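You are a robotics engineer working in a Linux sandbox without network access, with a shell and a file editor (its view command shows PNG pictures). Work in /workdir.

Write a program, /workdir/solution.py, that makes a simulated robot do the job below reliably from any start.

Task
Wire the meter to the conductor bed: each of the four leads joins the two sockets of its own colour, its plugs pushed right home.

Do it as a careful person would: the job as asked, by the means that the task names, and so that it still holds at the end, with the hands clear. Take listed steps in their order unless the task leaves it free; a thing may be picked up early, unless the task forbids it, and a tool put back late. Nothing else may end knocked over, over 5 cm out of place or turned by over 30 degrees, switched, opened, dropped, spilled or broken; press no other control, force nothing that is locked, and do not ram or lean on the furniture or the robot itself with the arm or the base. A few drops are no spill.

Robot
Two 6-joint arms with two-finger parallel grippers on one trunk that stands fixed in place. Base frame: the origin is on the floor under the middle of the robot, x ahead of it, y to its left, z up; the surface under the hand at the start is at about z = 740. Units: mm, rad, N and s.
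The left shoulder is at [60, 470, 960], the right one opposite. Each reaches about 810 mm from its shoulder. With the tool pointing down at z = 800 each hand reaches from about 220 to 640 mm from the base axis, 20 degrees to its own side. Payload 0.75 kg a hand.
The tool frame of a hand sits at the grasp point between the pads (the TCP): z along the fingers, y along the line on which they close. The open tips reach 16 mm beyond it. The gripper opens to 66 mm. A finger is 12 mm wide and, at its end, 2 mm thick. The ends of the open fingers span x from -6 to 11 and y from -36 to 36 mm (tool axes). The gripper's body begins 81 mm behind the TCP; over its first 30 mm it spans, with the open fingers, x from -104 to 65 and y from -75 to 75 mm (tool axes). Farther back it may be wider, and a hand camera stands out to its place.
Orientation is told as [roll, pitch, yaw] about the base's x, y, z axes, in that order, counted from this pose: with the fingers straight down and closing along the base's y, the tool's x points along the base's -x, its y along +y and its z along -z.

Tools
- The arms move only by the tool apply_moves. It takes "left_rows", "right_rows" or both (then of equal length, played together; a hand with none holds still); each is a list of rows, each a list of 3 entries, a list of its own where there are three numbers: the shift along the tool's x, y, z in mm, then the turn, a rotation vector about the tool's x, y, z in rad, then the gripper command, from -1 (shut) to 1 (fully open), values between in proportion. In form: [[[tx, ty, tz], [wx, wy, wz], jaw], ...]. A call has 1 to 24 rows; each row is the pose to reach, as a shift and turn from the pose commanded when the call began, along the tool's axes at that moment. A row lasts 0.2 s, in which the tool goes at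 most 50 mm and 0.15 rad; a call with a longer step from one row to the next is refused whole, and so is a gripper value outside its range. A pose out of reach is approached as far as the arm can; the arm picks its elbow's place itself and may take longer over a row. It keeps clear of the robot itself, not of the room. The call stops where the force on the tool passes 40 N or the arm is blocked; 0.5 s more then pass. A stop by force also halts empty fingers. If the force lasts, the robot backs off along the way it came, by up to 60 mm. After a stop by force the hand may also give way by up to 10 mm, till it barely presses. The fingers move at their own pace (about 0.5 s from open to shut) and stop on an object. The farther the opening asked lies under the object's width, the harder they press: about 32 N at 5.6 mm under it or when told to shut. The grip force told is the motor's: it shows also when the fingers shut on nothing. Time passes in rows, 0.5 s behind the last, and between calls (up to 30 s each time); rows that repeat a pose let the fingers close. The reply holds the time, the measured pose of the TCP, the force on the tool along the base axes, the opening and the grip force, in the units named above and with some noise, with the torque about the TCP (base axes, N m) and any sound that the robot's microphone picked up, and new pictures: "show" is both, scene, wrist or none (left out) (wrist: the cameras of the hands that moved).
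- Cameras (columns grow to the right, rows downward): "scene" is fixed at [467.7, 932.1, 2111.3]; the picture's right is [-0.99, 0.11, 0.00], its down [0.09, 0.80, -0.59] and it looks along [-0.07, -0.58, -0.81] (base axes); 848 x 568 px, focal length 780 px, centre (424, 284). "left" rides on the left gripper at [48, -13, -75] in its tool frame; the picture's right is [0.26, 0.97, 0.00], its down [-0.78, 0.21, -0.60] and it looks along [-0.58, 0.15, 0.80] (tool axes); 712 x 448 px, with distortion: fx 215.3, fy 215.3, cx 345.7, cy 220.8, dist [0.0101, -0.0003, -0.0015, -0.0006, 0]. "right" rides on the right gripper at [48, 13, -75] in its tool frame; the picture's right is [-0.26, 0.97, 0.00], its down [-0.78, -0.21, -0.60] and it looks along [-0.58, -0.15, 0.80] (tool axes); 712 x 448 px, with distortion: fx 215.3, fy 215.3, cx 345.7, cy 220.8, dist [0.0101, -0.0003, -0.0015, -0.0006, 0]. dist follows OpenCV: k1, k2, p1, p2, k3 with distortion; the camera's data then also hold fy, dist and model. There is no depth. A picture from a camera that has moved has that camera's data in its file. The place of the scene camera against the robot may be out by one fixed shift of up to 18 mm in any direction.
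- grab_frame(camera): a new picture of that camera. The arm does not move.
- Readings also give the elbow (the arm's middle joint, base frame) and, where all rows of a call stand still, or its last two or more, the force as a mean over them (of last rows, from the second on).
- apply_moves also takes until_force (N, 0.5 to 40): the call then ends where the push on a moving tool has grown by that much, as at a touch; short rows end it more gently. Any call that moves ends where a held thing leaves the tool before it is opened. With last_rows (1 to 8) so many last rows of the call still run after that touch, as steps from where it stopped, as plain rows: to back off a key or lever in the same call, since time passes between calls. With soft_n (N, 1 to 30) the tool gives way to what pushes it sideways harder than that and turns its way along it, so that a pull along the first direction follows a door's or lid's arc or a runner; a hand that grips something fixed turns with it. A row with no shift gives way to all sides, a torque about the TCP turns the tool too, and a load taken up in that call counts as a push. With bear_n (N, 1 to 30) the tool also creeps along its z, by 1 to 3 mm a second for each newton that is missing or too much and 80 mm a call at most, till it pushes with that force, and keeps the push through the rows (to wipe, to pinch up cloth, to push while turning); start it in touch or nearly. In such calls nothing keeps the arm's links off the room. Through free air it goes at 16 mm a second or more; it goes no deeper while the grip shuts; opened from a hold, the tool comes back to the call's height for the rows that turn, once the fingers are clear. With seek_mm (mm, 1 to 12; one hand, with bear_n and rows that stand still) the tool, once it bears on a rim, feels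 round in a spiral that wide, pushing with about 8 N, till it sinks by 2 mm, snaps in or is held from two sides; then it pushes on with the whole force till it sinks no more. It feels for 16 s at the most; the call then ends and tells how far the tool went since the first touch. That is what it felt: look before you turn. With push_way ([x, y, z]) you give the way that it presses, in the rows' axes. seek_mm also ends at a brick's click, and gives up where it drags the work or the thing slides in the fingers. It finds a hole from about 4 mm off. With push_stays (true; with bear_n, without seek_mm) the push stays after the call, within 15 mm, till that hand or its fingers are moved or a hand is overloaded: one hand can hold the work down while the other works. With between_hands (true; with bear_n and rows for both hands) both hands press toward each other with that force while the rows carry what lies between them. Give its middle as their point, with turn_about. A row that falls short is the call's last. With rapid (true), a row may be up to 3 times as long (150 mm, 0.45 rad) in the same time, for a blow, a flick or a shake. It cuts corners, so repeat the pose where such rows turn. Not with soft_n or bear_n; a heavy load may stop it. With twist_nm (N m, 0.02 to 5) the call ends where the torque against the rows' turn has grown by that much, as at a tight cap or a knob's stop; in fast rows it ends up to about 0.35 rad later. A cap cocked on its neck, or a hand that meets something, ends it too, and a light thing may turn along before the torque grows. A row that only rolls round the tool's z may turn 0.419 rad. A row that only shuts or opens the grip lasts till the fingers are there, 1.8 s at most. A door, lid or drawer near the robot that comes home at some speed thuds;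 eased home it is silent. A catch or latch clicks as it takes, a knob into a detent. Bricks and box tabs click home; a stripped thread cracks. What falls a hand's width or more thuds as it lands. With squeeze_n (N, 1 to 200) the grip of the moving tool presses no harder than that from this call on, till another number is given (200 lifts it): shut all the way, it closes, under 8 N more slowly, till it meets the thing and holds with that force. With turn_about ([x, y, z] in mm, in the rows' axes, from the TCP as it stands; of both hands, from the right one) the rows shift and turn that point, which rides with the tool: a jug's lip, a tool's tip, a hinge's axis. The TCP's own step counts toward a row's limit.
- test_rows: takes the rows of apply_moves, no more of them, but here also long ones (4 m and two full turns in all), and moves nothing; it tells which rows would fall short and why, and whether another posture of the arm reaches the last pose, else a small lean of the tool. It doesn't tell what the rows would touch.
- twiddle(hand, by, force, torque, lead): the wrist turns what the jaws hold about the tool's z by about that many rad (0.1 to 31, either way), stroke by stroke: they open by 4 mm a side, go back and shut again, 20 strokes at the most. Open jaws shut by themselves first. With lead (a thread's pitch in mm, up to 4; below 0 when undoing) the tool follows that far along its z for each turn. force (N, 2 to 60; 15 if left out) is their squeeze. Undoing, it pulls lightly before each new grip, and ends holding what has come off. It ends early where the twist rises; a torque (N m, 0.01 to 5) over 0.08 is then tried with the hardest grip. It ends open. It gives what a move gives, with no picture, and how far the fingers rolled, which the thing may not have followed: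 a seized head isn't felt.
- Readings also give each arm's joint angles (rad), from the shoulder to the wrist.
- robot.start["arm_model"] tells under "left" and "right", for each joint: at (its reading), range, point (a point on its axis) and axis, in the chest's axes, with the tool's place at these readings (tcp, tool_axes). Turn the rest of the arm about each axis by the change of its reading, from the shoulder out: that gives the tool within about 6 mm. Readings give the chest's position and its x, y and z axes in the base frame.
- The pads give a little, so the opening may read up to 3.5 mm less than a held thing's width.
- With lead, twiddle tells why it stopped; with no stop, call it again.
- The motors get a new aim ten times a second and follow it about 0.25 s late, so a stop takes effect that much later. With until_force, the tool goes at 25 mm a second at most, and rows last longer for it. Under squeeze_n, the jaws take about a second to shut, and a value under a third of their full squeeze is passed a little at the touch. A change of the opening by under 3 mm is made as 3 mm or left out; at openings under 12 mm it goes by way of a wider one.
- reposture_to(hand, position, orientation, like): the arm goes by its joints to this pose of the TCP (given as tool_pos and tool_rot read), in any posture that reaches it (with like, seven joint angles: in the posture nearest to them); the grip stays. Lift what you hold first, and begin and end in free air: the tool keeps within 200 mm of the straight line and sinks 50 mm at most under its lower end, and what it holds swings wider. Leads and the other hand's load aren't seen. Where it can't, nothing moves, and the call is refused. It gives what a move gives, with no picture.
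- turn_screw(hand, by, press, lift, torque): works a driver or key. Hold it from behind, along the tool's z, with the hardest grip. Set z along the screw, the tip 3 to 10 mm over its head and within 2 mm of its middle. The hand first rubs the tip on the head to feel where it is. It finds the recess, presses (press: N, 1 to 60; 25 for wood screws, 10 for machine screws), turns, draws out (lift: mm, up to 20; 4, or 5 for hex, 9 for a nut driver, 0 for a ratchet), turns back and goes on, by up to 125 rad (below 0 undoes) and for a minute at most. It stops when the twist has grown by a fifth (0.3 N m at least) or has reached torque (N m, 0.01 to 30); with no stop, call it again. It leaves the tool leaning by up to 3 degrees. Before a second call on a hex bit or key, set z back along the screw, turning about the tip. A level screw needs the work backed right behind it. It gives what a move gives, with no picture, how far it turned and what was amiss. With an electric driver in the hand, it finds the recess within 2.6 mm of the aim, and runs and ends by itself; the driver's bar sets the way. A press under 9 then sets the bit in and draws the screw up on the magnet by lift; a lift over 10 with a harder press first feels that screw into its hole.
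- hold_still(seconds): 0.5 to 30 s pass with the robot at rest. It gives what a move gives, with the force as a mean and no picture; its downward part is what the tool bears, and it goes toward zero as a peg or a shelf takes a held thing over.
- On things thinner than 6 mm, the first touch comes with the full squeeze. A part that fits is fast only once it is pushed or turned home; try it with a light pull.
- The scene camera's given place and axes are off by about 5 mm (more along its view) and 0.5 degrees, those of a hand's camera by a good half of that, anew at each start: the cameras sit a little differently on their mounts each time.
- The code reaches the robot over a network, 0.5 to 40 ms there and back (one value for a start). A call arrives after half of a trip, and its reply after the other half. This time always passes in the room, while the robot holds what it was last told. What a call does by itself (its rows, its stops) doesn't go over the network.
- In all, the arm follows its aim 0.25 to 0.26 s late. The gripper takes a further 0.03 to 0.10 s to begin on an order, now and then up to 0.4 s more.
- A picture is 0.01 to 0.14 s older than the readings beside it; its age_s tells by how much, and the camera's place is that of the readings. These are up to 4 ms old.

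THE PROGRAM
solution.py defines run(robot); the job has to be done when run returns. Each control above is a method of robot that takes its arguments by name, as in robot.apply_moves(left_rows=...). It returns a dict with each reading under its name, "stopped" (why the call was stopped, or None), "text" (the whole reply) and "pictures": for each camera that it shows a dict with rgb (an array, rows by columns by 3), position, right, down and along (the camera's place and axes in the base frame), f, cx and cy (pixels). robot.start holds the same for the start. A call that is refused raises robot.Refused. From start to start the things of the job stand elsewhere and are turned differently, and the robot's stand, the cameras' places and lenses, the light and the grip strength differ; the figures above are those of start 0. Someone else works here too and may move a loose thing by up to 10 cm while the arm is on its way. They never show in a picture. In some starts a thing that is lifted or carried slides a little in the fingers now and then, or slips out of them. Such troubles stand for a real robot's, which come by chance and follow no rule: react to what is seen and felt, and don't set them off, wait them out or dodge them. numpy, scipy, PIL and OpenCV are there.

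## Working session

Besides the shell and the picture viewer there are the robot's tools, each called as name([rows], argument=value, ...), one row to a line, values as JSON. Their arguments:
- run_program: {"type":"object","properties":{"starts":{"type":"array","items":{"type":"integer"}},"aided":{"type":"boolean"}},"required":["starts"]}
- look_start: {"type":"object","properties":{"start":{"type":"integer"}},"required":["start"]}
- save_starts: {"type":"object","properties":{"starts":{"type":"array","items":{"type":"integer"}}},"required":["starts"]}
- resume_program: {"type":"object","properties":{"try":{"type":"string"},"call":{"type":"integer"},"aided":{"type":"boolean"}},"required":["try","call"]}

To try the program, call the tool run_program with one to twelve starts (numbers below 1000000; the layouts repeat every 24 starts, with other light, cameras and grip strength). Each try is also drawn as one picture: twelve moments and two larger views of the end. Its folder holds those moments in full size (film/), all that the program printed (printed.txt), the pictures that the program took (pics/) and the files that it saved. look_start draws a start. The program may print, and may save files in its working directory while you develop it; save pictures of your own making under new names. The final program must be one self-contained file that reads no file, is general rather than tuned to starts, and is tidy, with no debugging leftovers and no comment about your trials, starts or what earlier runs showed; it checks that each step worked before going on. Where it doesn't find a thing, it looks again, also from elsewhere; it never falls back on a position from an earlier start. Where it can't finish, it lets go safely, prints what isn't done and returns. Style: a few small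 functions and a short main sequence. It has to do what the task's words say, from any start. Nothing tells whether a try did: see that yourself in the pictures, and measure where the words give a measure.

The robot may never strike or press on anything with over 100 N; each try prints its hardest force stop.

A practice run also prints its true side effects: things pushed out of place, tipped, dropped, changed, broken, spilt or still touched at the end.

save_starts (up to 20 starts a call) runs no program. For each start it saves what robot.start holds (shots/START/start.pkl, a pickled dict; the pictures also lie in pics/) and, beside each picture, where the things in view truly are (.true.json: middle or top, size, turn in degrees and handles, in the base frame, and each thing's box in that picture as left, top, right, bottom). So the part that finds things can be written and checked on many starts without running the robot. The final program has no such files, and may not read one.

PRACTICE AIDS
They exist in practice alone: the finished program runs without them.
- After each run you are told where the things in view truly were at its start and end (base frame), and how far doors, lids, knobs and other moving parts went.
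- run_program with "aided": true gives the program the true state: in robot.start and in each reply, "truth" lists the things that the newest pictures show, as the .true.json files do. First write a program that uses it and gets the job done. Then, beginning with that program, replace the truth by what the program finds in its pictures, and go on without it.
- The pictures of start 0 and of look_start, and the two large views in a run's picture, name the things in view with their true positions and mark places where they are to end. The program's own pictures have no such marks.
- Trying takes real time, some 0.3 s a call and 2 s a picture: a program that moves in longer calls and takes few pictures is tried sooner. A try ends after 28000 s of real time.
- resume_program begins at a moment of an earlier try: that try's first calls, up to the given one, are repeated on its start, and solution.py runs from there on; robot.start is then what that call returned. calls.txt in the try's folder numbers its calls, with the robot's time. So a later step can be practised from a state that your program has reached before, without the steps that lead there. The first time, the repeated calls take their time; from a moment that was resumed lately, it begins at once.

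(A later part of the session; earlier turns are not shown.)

run_program(starts=[0,24,7,31], aided=true)

```text
start 0: the program ran to its end; ended at 136 s after 52 calls; force stops 0; side effects: none; picture: runs/022_start0/film.png
truly, at the start (base frame, mm): blue meter lead middle [406.0, 169.0, 743.0]; blue banana plug middle [389.0, 11.0, 746.0], turned 97.0 degrees; blue banana plug middle [443.0, 14.0, 746.0], turned 143.0 degrees; red meter lead middle [227.0, 230.0, 743.0]; red banana plug middle [222.0, 70.0, 746.0], turned 69.0 degrees; red banana plug middle [276.0, 78.0, 746.0], turned 88.0 degrees; black meter lead middle [337.0, -324.0, 744.0]; black banana plug middle [412.0, -182.0, 746.0], turned 54.0 degrees; black banana plug middle [453.0, -215.0, 746.0], turned -171.0 degrees; yellow meter lead middle [335.0, -230.0, 744.0]; yellow banana plug middle [249.0, -94.0, 746.0], turned -153.0 degrees; yellow banana plug middle [300.0, -77.0, 746.0], turned -158.0 degrees
truly, at the end (base frame, mm): blue meter lead middle [408.0, 171.0, 743.0]; blue banana plug middle [389.0, 11.0, 746.0], turned -177.0 degrees; blue banana plug middle [447.0, 18.0, 746.0], turned 84.0 degrees; red meter lead middle [299.0, 206.0, 743.0]; red banana plug middle [220.0, 68.0, 746.0], turned 150.0 degrees; red banana plug middle [432.0, 71.0, 749.0], turned -155.0 degrees; black meter lead middle [333.0, -313.0, 743.0]; black banana plug middle [418.0, -172.0, 746.0], turned -156.0 degrees; black banana plug middle [453.0, -215.0, 746.0], turned 174.0 degrees; yellow meter lead middle [229.0, -16.0, 672.0]; yellow banana plug middle [432.0, 19.0, 755.0], turned 95.0 degrees

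start 24: the program ran to its end; ended at 141 s after 54 calls; force stops 0; side effects: none; picture: runs/022_start24/film.png
truly, at the start (base frame, mm): blue meter lead middle [406.0, 169.0, 743.0]; blue banana plug middle [389.0, 11.0, 746.0], turned 97.0 degrees; blue banana plug middle [443.0, 14.0, 746.0], turned 143.0 degrees; red meter lead middle [227.0, 230.0, 743.0]; red banana plug middle [222.0, 70.0, 746.0], turned 69.0 degrees; red banana plug middle [276.0, 78.0, 746.0], turned 88.0 degrees; black meter lead middle [337.0, -324.0, 744.0]; black banana plug middle [412.0, -182.0, 746.0], turned 54.0 degrees; black banana plug middle [453.0, -215.0, 746.0], turned -171.0 degrees; yellow meter lead middle [335.0, -230.0, 744.0]; yellow banana plug middle [249.0, -94.0, 746.0], turned -153.0 degrees; yellow banana plug middle [300.0, -77.0, 746.0], turned -158.0 degrees
truly, at the end (base frame, mm): blue meter lead middle [408.0, 168.0, 743.0]; blue banana plug middle [389.0, 11.0, 746.0], turned -13.0 degrees; blue banana plug middle [444.0, 12.0, 746.0], turned 159.0 degrees; red meter lead middle [311.0, 150.0, 745.0]; red banana plug middle [439.0, 75.0, 753.0], turned 30.0 degrees; red banana plug middle [311.0, 4.0, 746.0], turned -9.0 degrees; black meter lead middle [331.0, -318.0, 743.0]; black banana plug middle [410.0, -181.0, 746.0], turned -78.0 degrees; black banana plug middle [453.0, -215.0, 746.0], turned 158.0 degrees; yellow meter lead middle [316.0, -49.0, 744.0]; yellow banana plug middle [439.0, 28.0, 759.0], turned 179.0 degrees; yellow banana plug middle [361.0, 100.0, 746.0], turned 137.0 degrees

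start 7: the program ran to its end; ended at 132 s after 50 calls; force stops 0; side effects: none; picture: runs/022_start7/film.png
truly, at the start (base frame, mm): blue meter lead middle [382.0, 238.0, 743.0]; blue banana plug middle [378.0, 79.0, 746.0], turned 102.0 degrees; blue banana plug middle [431.0, 86.0, 746.0], turned 147.0 degrees; red meter lead middle [240.0, 301.0, 743.0]; red banana plug middle [246.0, 142.0, 746.0], turned 93.0 degrees; red banana plug middle [299.0, 153.0, 746.0], turned 90.0 degrees; black meter lead middle [395.0, -286.0, 743.0]; black banana plug middle [398.0, -127.0, 746.0], turned -56.0 degrees; black banana plug middle [451.0, -137.0, 746.0], turned -144.0 degrees; yellow meter lead middle [276.0, -152.0, 743.0]; yellow banana plug middle [333.0, -4.0, 746.0], turned -95.0 degrees; yellow banana plug middle [379.0, -31.0, 746.0], turned -61.0 degrees
truly, at the end (base frame, mm): blue meter lead middle [383.0, 237.0, 743.0]; blue banana plug middle [378.0, 79.0, 746.0], turned 115.0 degrees; blue banana plug middle [444.0, 87.0, 746.0], turned 172.0 degrees; red meter lead middle [339.0, 224.0, 743.0]; red banana plug middle [203.0, 106.0, 746.0], turned -32.0 degrees; red banana plug middle [440.0, 65.0, 746.0], turned 28.0 degrees; black meter lead middle [395.0, -286.0, 743.0]; black banana plug middle [398.0, -127.0, 746.0], turned -56.0 degrees; black banana plug middle [451.0, -137.0, 746.0], turned -144.0 degrees; yellow meter lead middle [283.0, -54.0, 743.0]; yellow banana plug middle [348.0, 83.0, 746.0], turned 142.0 degrees; yellow banana plug middle [430.0, 35.0, 746.0], turned 177.0 degrees

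start 31: the program ran to its end; ended at 137 s after 52 calls; force stops 0; side effects: none; picture: runs/022_start31/film.png
truly, at the start (base frame, mm): blue meter lead middle [382.0, 238.0, 743.0]; blue banana plug middle [378.0, 79.0, 746.0], turned 102.0 degrees; blue banana plug middle [431.0, 87.0, 746.0], turned 147.0 degrees; red meter lead middle [240.0, 301.0, 743.0]; red banana plug middle [246.0, 142.0, 746.0], turned 93.0 degrees; red banana plug middle [299.0, 153.0, 746.0], turned 90.0 degrees; black meter lead middle [395.0, -286.0, 743.0]; black banana plug middle [398.0, -127.0, 746.0], turned -56.0 degrees; black banana plug middle [451.0, -137.0, 746.0], turned -144.0 degrees; yellow meter lead middle [276.0, -152.0, 743.0]; yellow banana plug middle [333.0, -4.0, 746.0], turned -95.0 degrees; yellow banana plug middle [379.0, -31.0, 746.0], turned -61.0 degrees
truly, at the end (base frame, mm): blue meter lead middle [385.0, 238.0, 743.0]; blue banana plug middle [378.0, 79.0, 746.0], turned 176.0 degrees; blue banana plug middle [432.0, 86.0, 746.0], turned -95.0 degrees; red meter lead middle [252.0, 121.0, 744.0]; red banana plug middle [435.0, 70.0, 755.0], turned 7.0 degrees; red banana plug middle [358.0, 153.0, 746.0], turned -167.0 degrees; black meter lead middle [395.0, -286.0, 743.0]; black banana plug middle [398.0, -127.0, 746.0], turned -56.0 degrees; black banana plug middle [451.0, -137.0, 746.0], turned -144.0 degrees; yellow meter lead middle [272.0, -4.0, 743.0]; yellow banana plug middle [432.0, 27.0, 746.0], turned -111.0 degrees; yellow banana plug middle [425.0, -49.0, 746.0], turned -108.0 degrees
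```

```bash
cd /workdir; ls dev runs | head -150; wc -l dev/main.py
```

```text
dev:
arm.py
base.py
build.py
e1.py
e2.py
e3.py
e4.py
e5.py
e6.py
e7.py
exp_common.py
geo.py
grid.py
id1.py
id2.py
kin.py
main.py
main_019.py
mk.sh
mont.py
pics.py
prof.py
see.py
show.sh
t1.py
t10.py
t11.py
t12.py
t13.py
t2.py
t20.py
t3.py
t4.py
t5.py
t6.py
t7.py
t8.py
t9.py
tri.py
util.py
vis.py

runs:
002_start1
004_start0
005_start0
006_start0
006_start3
007_start3
008_start0
008_start1
008_start10
008_start11
008_start2
008_start3
008_start4
008_start5
008_start6
008_start7
008_start8
008_start9
009_start0
010_start0
011_start0
012_start0
013_start0
014_start0
015_start0
016_start0
017_start0
018_start0
019_start0
019_start1
019_start2
019_start3
020_start0
020_start1
020_start19
020_start7
021_start0
021_start19
021_start2
021_start3
022_start0
022_start24
022_start31
022_start7
976 dev/main.py
```

```bash
cd /workdir; sed -n 1,480p dev/main.py
```

```text
"""Wire the meter to the conductor bed: every lead joins the two sockets of its own colour.

Sockets and plugs are found with the hand cameras by fitting their outlines. A plug is taken from the
table, lined up with its socket as seen between the fingers, eased in, pressed home and checked.
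"""
from contextlib import suppress
from dataclasses import dataclass

import cv2
import numpy as np
from scipy import ndimage
from scipy.optimize import least_squares
from scipy.spatial.transform import Rotation

COLOURS = ("blue", "black", "red", "yellow")
UP = np.array([0.0, 0.0, 1.0])
DOWN = np.diag([-1.0, 1.0, -1.0])
TABLE = 740.0
PLATE_X, PLATE_Z = 180.0, 830.0  # front and top of the robot's own base plate
CASE_HEIGHT = 105.0

# Plug: pin length, and radius against the distance behind its shoulder. Socket: the coloured ring's radii.
PIN, BARREL = 16.0, 6.2
PROFILE = ([0.0, 29.0, 32.0, 43.0], [BARREL, BARREL, 4.1, 2.6])
RING_OUTER, RING_INNER = 11.1, 5.05

# One finger in tool axes, y counted from its pad: corners of its hull, and the edges that its camera sees.
FINGER = np.array([(-1.5, 0, 16), (7.5, 0, 16), (7.5, 2, 16), (-17.7, 4.8, -24), (17, 18, -24), (-30, 7.5, -48),
                   (27, 5.5, -46), (25, 26, -46), (-30, 36, -60), (20, 26, -66), (-30, 7, -80)])
FINGER_EDGES = np.array([[(-17.7, 4.8, -24), (-1.5, 0, 16)], [(0, 0, 16), (6, 0, 16)],
                         [(7.4, 4.3, 16), (11.1, 13.8, -4)]])
PALM = np.array([(-35, 75, -81), (35, 75, -81), (-104, 30, -81), (65, 30, -81)])

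# The grip: the fingers lean towards the pin, so that their knuckles stay clear of the socket's panel.
LEAN = np.radians(22)
GRIP = np.array([0.9, 0.0, 11.8])
BEHIND = 17.0
AJAR, OPEN, WIDE = 17.0, 26.0, 66.0

# The six moving joints: their places in the readings, their friction (rad) and their give (rad per N mm).
JOINTS = [0, 1, 3, 4, 5, 6]
FRICTION = np.array([2.0, 15.0, 8.0, 3.0, 4.5, 4.0]) / 1000
GIVE = 1 / np.array([80e3, 280e3, 350e3, 90e3, 110e3, 100e3])
SWING = 9200.0  # the most torque asked of the first joint; with more the arm counts as blocked
import pickle  #DBG
np.set_printoptions(precision=2, suppress=True, linewidth=220)  #DBG
LIMIT = 900  #DBG
DBG = dict(file=None, n=0, arm=None)  #DBG
def log(*a):  #DBG
    DBG["file"] = DBG["file"] or open("log.txt", "w")  #DBG
    print(f"{DBG['arm'].reply['time']:.0f}" if DBG["arm"] else "", *a, file=DBG["file"], flush=True)  #DBG
def truth(arm, colour, near):  #DBG
    t = [(t["centre"], t["tilt"], t.get("yaw")) for t in arm.reply.get("truth", []) if t["name"].startswith(colour) and "plug" in t["name"]]  #DBG
    return min(t, key=lambda t: np.linalg.norm(t[0] - near)) if t else ""  #DBG


class Setback(Exception):
    """A step did not work out."""


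@dataclass(eq=False)
class Thing:
    """A plug (at its shoulder, way of its pin) or a socket (at its mouth, way into it)."""
    colour: str
    at: np.ndarray
    way: np.ndarray
    seen_by: object = None
    cost: float = 0.0
    gap: float = None  # of a socket: how far its plug seems to stand out; None while it is empty
    home: bool = False


# ---------------------------------------------------------------- geometry

def unit(v):
    return v / np.linalg.norm(v, axis=-1, keepdims=True)


def turn(v):
    return Rotation.from_rotvec(v).as_matrix()


def turn_of(R):
    return Rotation.from_matrix(R).as_rotvec()


def heading(yaw, pitch=0.0):
    return np.array([np.cos(yaw) * np.cos(pitch), np.sin(yaw) * np.cos(pitch), np.sin(pitch)])


def angles(way):
    return np.arctan2(way[1], way[0]), np.arcsin(way[2])


def lattice(*ranges):
    return np.stack(np.meshgrid(*ranges, indexing="ij"), -1).reshape(-1, len(ranges)).astype(float)


def around(size, step):
    return np.arange(-(size // step), size // step + 1) * step


def hand_axes(yaw, lean=0.0, roll=0.0):
    """Tool axes for a level pin of this yaw: the fingers lean towards the pin and are rolled about it."""
    return Rotation.from_euler("yxz", [-lean, roll, yaw]).as_matrix() @ DOWN


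def pin_way(lean):
    return np.array([-np.cos(lean), 0.0, np.sin(lean)])


def both_sides(points):
    return np.r_[points, points * [1, -1, 1]]


def lookup(image, uv):
    return ndimage.map_coordinates(image, [uv[..., 1], uv[..., 0]], order=1)


# ---------------------------------------------------------------- pictures

class View:
    """A hand camera's picture with its place, its colours and the part that the fingers leave free."""

    def __init__(self, picture, p, R, width, offset, skew):
        self.p, self.R, self.width = p, R, width
        self.eye = p + (picture["position"] - p) @ skew - R @ offset
        self.axes = Rotation.from_matrix([picture[k] for k in ("right", "down", "along")]).as_matrix() @ skew
        self.focal = np.array([picture["f"], picture.get("fy", picture["f"])])
        self.centre = np.array([picture["cx"], picture["cy"]])
        self.dist = picture.get("dist", np.zeros(5))
        rgb = np.asarray(picture["rgb"], float)
        free = np.ones(rgb.shape[:2], np.uint8)
        for finger in np.split(both_sides(FINGER + [0, width / 2, 0]), 2):
            cv2.fillConvexPoly(free, cv2.convexHull(self.project(p + finger @ R.T).round().astype(np.int32)), 0)
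        self.free = cv2.erode(free, np.ones((5, 5)), borderValue=0).astype(float)
        red, green, blue = tone = np.moveaxis(rgb / self.table_colour(rgb), 2, 0)
        light = tone.max(0)
        self.tint = {"blue": blue - 1.3 * red, "red": red - green, "yellow": green - blue}
        self.mask = {c: np.clip(tint / np.maximum(light, 0.3) / 0.35 - 0.65, 0, 1) for c, tint in self.tint.items()}
        shade = light / cv2.morphologyEx(light + 0.01, cv2.MORPH_CLOSE, np.ones((55, 55)))
        self.mask["black"] = np.clip((0.68 - shade) / 0.25, 0, 1) * (1 - np.max(list(self.mask.values()), 0))
        self.tint["black"] = -np.minimum(light, 0.7)
        self.rgb, self.lasts = rgb, []  #DBG

    def table_colour(self, rgb):
        uv = self.project(lattice(np.arange(230, 500, 4), around(500, 4), [TABLE]))
        uv = uv[lookup(self.free, uv) > 0.5].astype(int)
        seen = rgb[uv[:, 1], uv[:, 0]] if len(uv) > 20 else rgb[self.free > 0]
        return np.median(seen[seen.sum(1) >= 0.75 * np.percentile(seen.sum(1), 95)], 0) + 1e-3

    def project(self, points):
        ahead = (points - self.eye) @ self.axes.T
        x, y = np.moveaxis(np.clip(ahead[..., :2] / np.maximum(ahead[..., 2:], 1e-3), -4, 4), -1, 0)
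        r = np.minimum(x * x + y * y, 9)
        k1, k2, p1, p2, k3 = self.dist
        gain = 1 + r * (k1 + r * (k2 + r * k3))
        return np.stack([x * gain + 2 * p1 * x * y + p2 * (r + 2 * x * x),
                         y * gain + 2 * p2 * x * y + p1 * (r + 2 * y * y)], -1) * self.focal + self.centre

    def shows(self, colour, points):
        """Per point: 0.5 where the colour shows, -0.5 where it does not, 0 where the point is hidden."""
        return lookup((self.mask[colour] - 0.5) * self.free, self.project(points))

    def match(self, colour, inside, outside):
        return self.shows(colour, inside).mean(-1) - self.shows(colour, outside).mean(-1)


def find_edges(image, uv, along, reach):
    """Where the image falls most steeply across an outline: the places, the normals and the steepness."""
    normal = along[:, ::-1] * [-1, 1]
    steps = around(reach + 3, 0.25)
    line = uv[:, None] + steps[:, None] * normal[:, None]
    cut = sum(lookup(image, line + k * along[:, None]) for k in (-1, 0, 1)) / 3
    fall = -4 * ndimage.gaussian_filter1d(cut, 3, axis=1, order=1)
    best = np.argmax(fall[:, 12:-12], 1) + 12
    before, peak, after = (fall[np.arange(len(uv)), best + k] for k in (-1, 0, 1))
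    shift = steps[best] + 0.125 * np.clip((before - after) / np.minimum(before - 2 * peak + after, -1e-6), -2, 2)
    return uv + shift[:, None] * normal, normal, peak


def fit(view, colour, outline, start, spread, reaches, prior=None, masked=True):
    """Adjust the parameters of an outline to the picture; gives them and the share of the outline that fits."""
    x = np.array(start, float)
    prior = x.copy() if prior is None else prior
    for reach in reaches:
        points, ways = outline(x)
        uv = view.project(points)
        along = unit(view.project(points + 0.1 * ways) - uv + 1e-9)
        found, normal, steep = find_edges(view.tint[colour], uv, along, reach)
        seen = (np.minimum(lookup(view.free, found), lookup(view.free, uv)) > 0.9) | (not masked)
        if seen.sum() < 8:
            return x, 0.0
        used = seen & (steep > max(0.015, 0.25 * np.percentile(steep[seen], 80)))

        def misses(x):
            return ((view.project(outline(x)[0]) - found) * normal).sum(1)[used]

        def residuals(x):
            miss = misses(x)
            return np.r_[miss / (1 + (5 * miss / reach) ** 2) ** 0.25, 0.4 * (x - prior) / spread]

        x = least_squares(residuals, x, x_scale=spread, max_nfev=12).x
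    view.lasts.append((view.project(outline(x)[0]), found, used, 0))  #DBG
    return x, (abs(misses(x)) < 0.8).sum() / max(seen.sum(), 0.5 * len(seen))


def finger_outline(view, offset):
    first, last = FINGER_EDGES[:, 0], FINGER_EDGES[:, 1]
    points = np.linspace(first, last, 11)[1:-1].reshape(-1, 3) + [0, view.width / 2, 0]
    ways = np.tile(unit(last - first), (9, 1))
    return view.p + (both_sides(points) + offset) @ view.R.T, np.r_[-ways, ways * [1, -1, 1]] @ view.R.T


def plug_outline(eye, at, way):
    """Points and directions of a plug's silhouette: the rim of its shoulder, then its sides from there on."""
    side = unit(np.cross(way, eye - at))
    front = np.cross(side, way)
    ahead = (eye - at) @ way
    arc = np.radians(np.linspace(-50, 50, 9))[:, None]
    rim = at + BARREL * (np.sin(arc) * side - np.sign(ahead) * np.cos(arc) * front)
    rim_ways = np.sin(arc) * front + np.sign(ahead) * np.cos(arc) * side
    back = np.repeat(np.r_[np.linspace(2.5, 27.5, 12), 29.8, 31, np.linspace(34, 41, 5)], 2)[:, None]
    sign = np.resize([-1, 1], back.shape)
    radius = np.interp(back, *PROFILE)
    slope = (radius - np.interp(back + 0.1, *PROFILE)) / 0.1
    cos = np.clip((radius + slope * (ahead + back)) / ((eye - at) @ front), -0.95, 0.95)
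    out = cos * front + sign * np.sqrt(1 - cos ** 2) * side
    return np.r_[rim, at - back * way + radius * out], np.r_[rim_ways, sign * (way + slope * out)]


def circle(at, way, radius, degrees):
    side = unit(np.cross(UP, way))
    arc = np.radians(degrees)[:, None]
    out = np.cos(arc) * side + np.sin(arc) * np.cross(way, side)
    return at + radius * out, np.cross(out, way)


def ring_outline(at, way, swell):
    outer, outer_ways = circle(at, way, RING_OUTER + swell, np.arange(0, 360, 10))
    inner, inner_ways = circle(at, way, RING_INNER - swell, np.arange(0, 360, 20))
    return np.r_[outer, inner], np.r_[outer_ways, -inner_ways]


def plug_marks(view, at, way, marks):
    """Points given as (ahead of the shoulder, beside the axis), for many poses of a plug at once."""
    way = np.broadcast_to(way, at.shape)
    return at[:, None] + np.asarray(marks) @ np.stack([way, unit(np.cross(way, view.eye - at))], 1)


def plug_match(view, colour, at, way):
    inside = np.r_[lattice((-3, -10, -17, -24), (-4, 0, 4)), lattice((-33, -38, -43, -48), [0])]
    outside = np.r_[lattice((-3, -13, -23), (-10, 10)), lattice((-37, -44), (-7, 7)), lattice((9, 14, 20), (-4, 4))]
    return view.match(colour, plug_marks(view, at, way, inside), plug_marks(view, at, way, outside))


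def crowding(view, plug):
    """How much of the place for the fingertips is taken by cords or other plugs, from 0 to 1."""
    beside = plug_marks(view, plug.at[None], plug.way, lattice(around(12, 2) - BEHIND, (-17, -14, -11, 11, 14, 17)))
    across = plug_marks(view, plug.at[None], plug.way, lattice(np.arange(-28, 0, 2), (-3, 0, 3)))
    taken = sum((view.shows(colour, beside) > 0.1).mean() for colour in COLOURS)
    taken += sum((view.shows(colour, across) > 0.1).mean() for colour in COLOURS if colour != plug.colour)
    return min(1.0, 5 * taken)


def lying_plugs(view, colour, spots):
    """The plugs of a colour that lie on the table at any of the spots."""
    spots = spots[view.shows(colour, spots[:, None] + lattice((-2.5, 2.5), (-2.5, 2.5), [0])).min(1) > 0.1]
    ways = [heading(yaw) for yaw in np.arange(0, 2 * np.pi, np.pi / 16)]
    scores = np.array([plug_match(view, colour, spots + 15 * way, way) for way in ways])
    plugs = []
    while len(spots) and scores.max() > 0.65:
        w, k = np.unravel_index(scores.argmax(), scores.shape)
        x, quality = fit(view, colour, lambda x: plug_outline(view.eye, x[:3], heading(*x[3:])),
                         [*spots[k] + 15 * ways[w], *angles(ways[w])], [15, 15, 15, 0.5, 0.05], (6, 4, 2, 2))
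        if quality > 0.5 and abs(x[2] - spots[k, 2]) < 8 + 0.12 * np.linalg.norm(x[:3] - view.eye):
            plugs.append(Thing(colour, x[:3], heading(*x[3:])))
            plugs[-1].cost = 60 * crowding(view, plugs[-1]) + 40 * (1 - quality)
            plugs[-1].dbg = np.array([quality, scores.max(), crowding(view, plugs[-1])])  #DBG
        offsets = spots - spots[k]
        scores[:, (abs(offsets @ ways[w]) < 25) & (abs(offsets @ np.cross(UP, ways[w])) < 8)] = 0
    return plugs


def find_rings(view, colour, spots, way, doubt=0.1):
    """The empty sockets of a colour at any of the spots, the clearest first."""
    marks = [circle(0, way, radius, np.arange(0, 360, step))[0] for radius, step in ((8, 30), (14.5, 30), (3.5, 90))]
    spots = spots[view.shows(colour, spots[:, None] + marks[0][::3]).max(1) > 0]
    scores = view.match(colour, spots[:, None] + marks[0], spots[:, None] + np.vstack(marks[1:]))
    while len(spots) and scores.max() > 0.35:
        best = spots[scores.argmax()]
        x, quality = fit(view, colour, lambda x: ring_outline(x[:3], heading(*x[3:5]), x[5]),
                         [*best, *angles(way), 0], [15, 15, 15, doubt, doubt, 0.3], (4, 3, 2))
        view.ring = np.array([quality, scores.max(), x[5]])  #DBG
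        if quality > 0.7:
            yield Thing(colour, x[:3], heading(*x[3:5]), cost=1 - quality)
        scores[np.linalg.norm(np.cross(spots - best, unit(best - view.eye)), axis=1) < 15] = 0


def held_plug(view, colour):
    """The plug between the fingers in tool axes, or None."""
    def pose(x):
        way = pin_way(LEAN + x[3]) + [0, x[4], 0]
        return GRIP + x[0] * way + [0, x[1], -x[2]], way

    def seen_pose(x):
        at, way = pose(x)
        return view.p + view.R @ at, view.R @ way

    starts = lattice(np.arange(2, 32, 2), [0], np.arange(-4, 9, 2), np.radians(around(45, 5)), [0])
    at, way = np.array([seen_pose(x) for x in starts]).transpose(1, 0, 2)
    scores = plug_match(view, colour, at, way)
    if scores.max() < 0.45:
        return None
    usual = np.array([BEHIND, 0, 0, 0, 0])
    fits = [fit(view, colour, lambda x: plug_outline(view.eye, *seen_pose(x)), start, [8, 1, 2, 0.15, 0.03],
                (5, 3, 2, 2), usual) for start in (usual, starts[scores.argmax()])]
    x, quality = max(fits, key=lambda found: found[1] - 0.3 * abs(found[0][3]))
    view.held = np.r_[x, quality, scores.max()]  #DBG
    return Thing(colour, *pose(x)) if quality > 0.6 else None


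def seated_plug(view, socket):
    """A socket as it shows with its plug in it, or None."""
    def outline(x):
        way = heading(*x[3:5])
        points, ways = plug_outline(view.eye, x[:3], way)
        arc, arc_ways = circle(x[:3] + x[5] * way, way, RING_OUTER, np.arange(-10, 191, 10))
        return np.r_[points[19:], arc], np.r_[ways[19:], arc_ways]

    spots = socket.at + lattice(np.arange(-16, 9, 2), around(16, 2), around(16, 4))
    scores = plug_match(view, socket.colour, spots, socket.way)
    if scores.max() < 0.5:
        return None
    x, quality = max((fit(view, socket.colour, outline, [*spots[scores.argmax()], *angles(socket.way), gap],
                          [15, 15, 15, 0.03, 0.02, 5], (6, 4, 2, 2)) for gap in (0, 7)), key=lambda found: found[1])
    view.seated = np.r_[x, quality, scores.max()]  #DBG
    mouth = x[:3] + x[5] * heading(*x[3:5])
    if quality < 0.65 or x[5] > PIN or np.linalg.norm(mouth - socket.at) > 22:
        return None
    return Thing(socket.colour, mouth, socket.way, gap=x[5])


# ---------------------------------------------------------------- arms

class Arm:
    """One arm. Its joints sag and stick, so each is aimed beyond the angle at which it is to stop."""

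    def __init__(self, robot, side):
        self.robot, self.side, self.sign = robot, side, 1 if side == "left" else -1
        model, chest = robot.start["arm_model"][side], np.array(robot.start["chest position"])
        self.zero, self.range, self.axes = (np.array(model[key])[JOINTS] for key in ("at", "range", "axis"))
        self.axes = unit(self.axes)
        self.points = np.array(model["point"])[JOINTS] + chest
        self.tcp = np.array(model["tcp"]) + chest
        self.tool = Rotation.from_matrix(np.transpose(model["tool_axes"])).as_matrix()
        self.offset, self.skew = np.zeros(3), np.eye(3)  # how the camera's place and the hand's axes are misread
        self.snapped = False
        self.note(robot.start)
        self.aim = self.q - 0.6 * self.lag(self.q)
        self.jaw, self.parked, self.other = WIDE, False, None

    def note(self, reply):
        self.reply = reply
        self.snapped |= "snap" in str(reply.get("heard"))
        self.p = np.array(reply[self.side + "_tool_pos"], float)
        R = Rotation.from_euler("xyz", reply[self.side + "_tool_rot"]).as_matrix() @ DOWN
        self.q = self.solve(self.p, R, np.array(reply[self.side + "_joint angles"])[JOINTS])[0]
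        self.R, self.width = self.skew.T @ R, reply[self.side + "_width"]
        DBG["arm"] = self  #DBG
        if reply is not self.robot.start:  #DBG
            open("pics.txt", "a").write(f"{reply['time']} " * len(reply["pictures"]))  #DBG
            open("truth.txt", "a").write(repr((reply["time"], self.side, self.p.tolist(), [(t["name"][:3], t["centre"], t.get("corners")) for t in reply.get("truth", [])])) + "\n")  #DBG

    def pose(self, q):
        """Place, axes and Jacobian of the tool."""
        R, shift, axes, points = np.eye(3), np.zeros(3), [], []
        for step, axis, point in zip(turn(self.axes * (q - self.zero)[:, None]), self.axes, self.points):
            axes.append(R @ axis)
            points.append(R @ point + shift)
            shift, R = R @ (point - step @ point) + shift, R @ step
        p = R @ self.tcp + shift
        return p, R @ self.tool, np.c_[np.cross(axes, p - np.array(points)), 200 * np.array(axes)].T

    def solve(self, p, R, q):
        for _ in range(25):
            at, axes, J = self.pose(q)
            miss = np.r_[p - at, 200 * turn_of(R @ axes.T)]
            if np.linalg.norm(miss) < 0.01:
                break
            step = np.linalg.solve(J.T @ J + np.eye(6), J.T @ miss)
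            q = np.clip(q + step * min(1, 0.3 / abs(step).max()), *self.range.T)
        return q, np.linalg.norm(miss) < 1

    def route(self, q, p, R, step, swing):
        """Joint angles along the straight way to a pose, turning the way round that the wrist allows."""
        ends = []
        for at, axes in (self.pose(q)[:2], (p, R)):
            lean, roll, yaw = Rotation.from_matrix(axes @ DOWN).as_euler("yxz")
            ends.append(np.r_[at, (yaw + np.pi + self.sign * 0.8) % (2 * np.pi) - np.pi - self.sign * 0.8, -lean, roll])
        change = ends[1] - ends[0]
        count = int(max(np.linalg.norm(change[:3]) / step, np.linalg.norm(change[3:]) / swing)) + 1
        route = []
        for pose in np.linspace(*ends, count + 1)[1:]:
            q, reached = self.solve(pose[:3], hand_axes(*pose[3:]), q)
            route.append(q)
        return route if reached else None

    def ease(self, p, R):
        """How freely the arm moves at a pose: 0 out of reach, 55 at best."""
        route = self.route(self.zero, p, R, 150, 0.6)
        if route is None or abs(route[-1][:, None] - self.range).min() < 0.08:
            return 0.0
        return min(55.0, np.linalg.svd(self.pose(route[-1])[2], compute_uv=False)[-1])

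    def lag(self, q, way=0.0):
        stretch = np.linalg.norm((self.pose(q)[0] - self.points[0])[:2])
        return np.array([0, 0.027 + 5e-5 * (stretch - 450), 0, 0, 0, 0]) - way * FRICTION

    def send(self, aims, show="none"):
        if not self.other.parked and not self.parked:
            self.other.park()
        fine = [self.aim]
        for aim in aims:
            (p0, R0, _), (p, R, _) = self.pose(fine[-1]), self.pose(aim)
            count = int(max(np.linalg.norm(p - p0) / 40, np.linalg.norm(turn_of(R0.T @ R)) / 0.125, abs(aim - fine[-1]).max() / 0.25)) + 1
            fine += list(np.linspace(fine[-1], aim, count + 1)[1:])
        for first in range(1, len(fine), 24):
            p0, R0, _ = self.pose(self.aim)
            batch = fine[first:first + 24]
            rows = [[(R0.T @ (p - p0)).tolist(), turn_of(R0.T @ R).tolist(), self.jaw / 33 - 1]
                    for p, R, _ in map(self.pose, batch)]
            last = first + 24 >= len(fine)
            try:
                self.note(self.robot.apply_moves(**{self.side + "_rows": rows}, show=show if last else "none"))
            except self.robot.Refused as refusal:
                raise Setback("the move was refused") from refusal
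            self.aim = batch[-1]
            if self.reply["stopped"]:
                log("STOP", self.reply["stopped"], self.p)  #DBG
                self.aim = self.q - self.lag(self.q)
                return False
        return True

    def go(self, p, R, step=24, show="none"):
        route = self.route(self.q, p, self.skew @ R, step, 0.1)
        if route is None:
            raise Setback("the place is out of reach")
        rest, aim, way, aims = self.q, self.aim, np.zeros(6), []
        for q in route:
            moves = (abs(q - rest) > 0.0012) | ((q - rest) * way > 0)
            way, rest = np.where(moves, np.sign(q - rest), way), np.where(moves, q, rest)
            aim = np.where(moves, q - self.lag(q, way), aim)
            aims.append(aim)
        if not self.send(aims + [aim], show):
            raise Setback("the move was stopped")
        self.aim = aim + 0.6 * np.clip(self.q - rest, -0.02, 0.02)

    def press(self, way, force, down=0.0):
        """Load the joints so that the tool pushes with this force, and slides along the way if it can."""
        J = self.pose(self.q)[2]
        motion = np.linalg.solve(J, np.r_[way, 0, 0, 0])
        side, torque = np.cross(UP, way), force * way @ J[:3, 0]
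        load = force * way - down * UP - side * (torque - np.clip(torque, -SWING, SWING)) / (side @ J[:3, 0])
        aim = self.q - self.lag(self.q, np.clip(2000 * motion, -1, 1)) + GIVE * (load @ J[:3])
        return self.send(list(np.linspace(self.aim, aim, 4)[1:]) + [aim] * 2)

    def relax(self):
        self.send([self.q - self.lag(self.q)] * 2)

    def grip(self, jaw):
        self.jaw = jaw
        if not self.send([self.aim] * 3):
            self.send([self.aim] * 3)

    def holds(self):
        return self.jaw == 0 and self.width > 8

    def view(self):
        width = self.width + 1.4 * self.holds()
```

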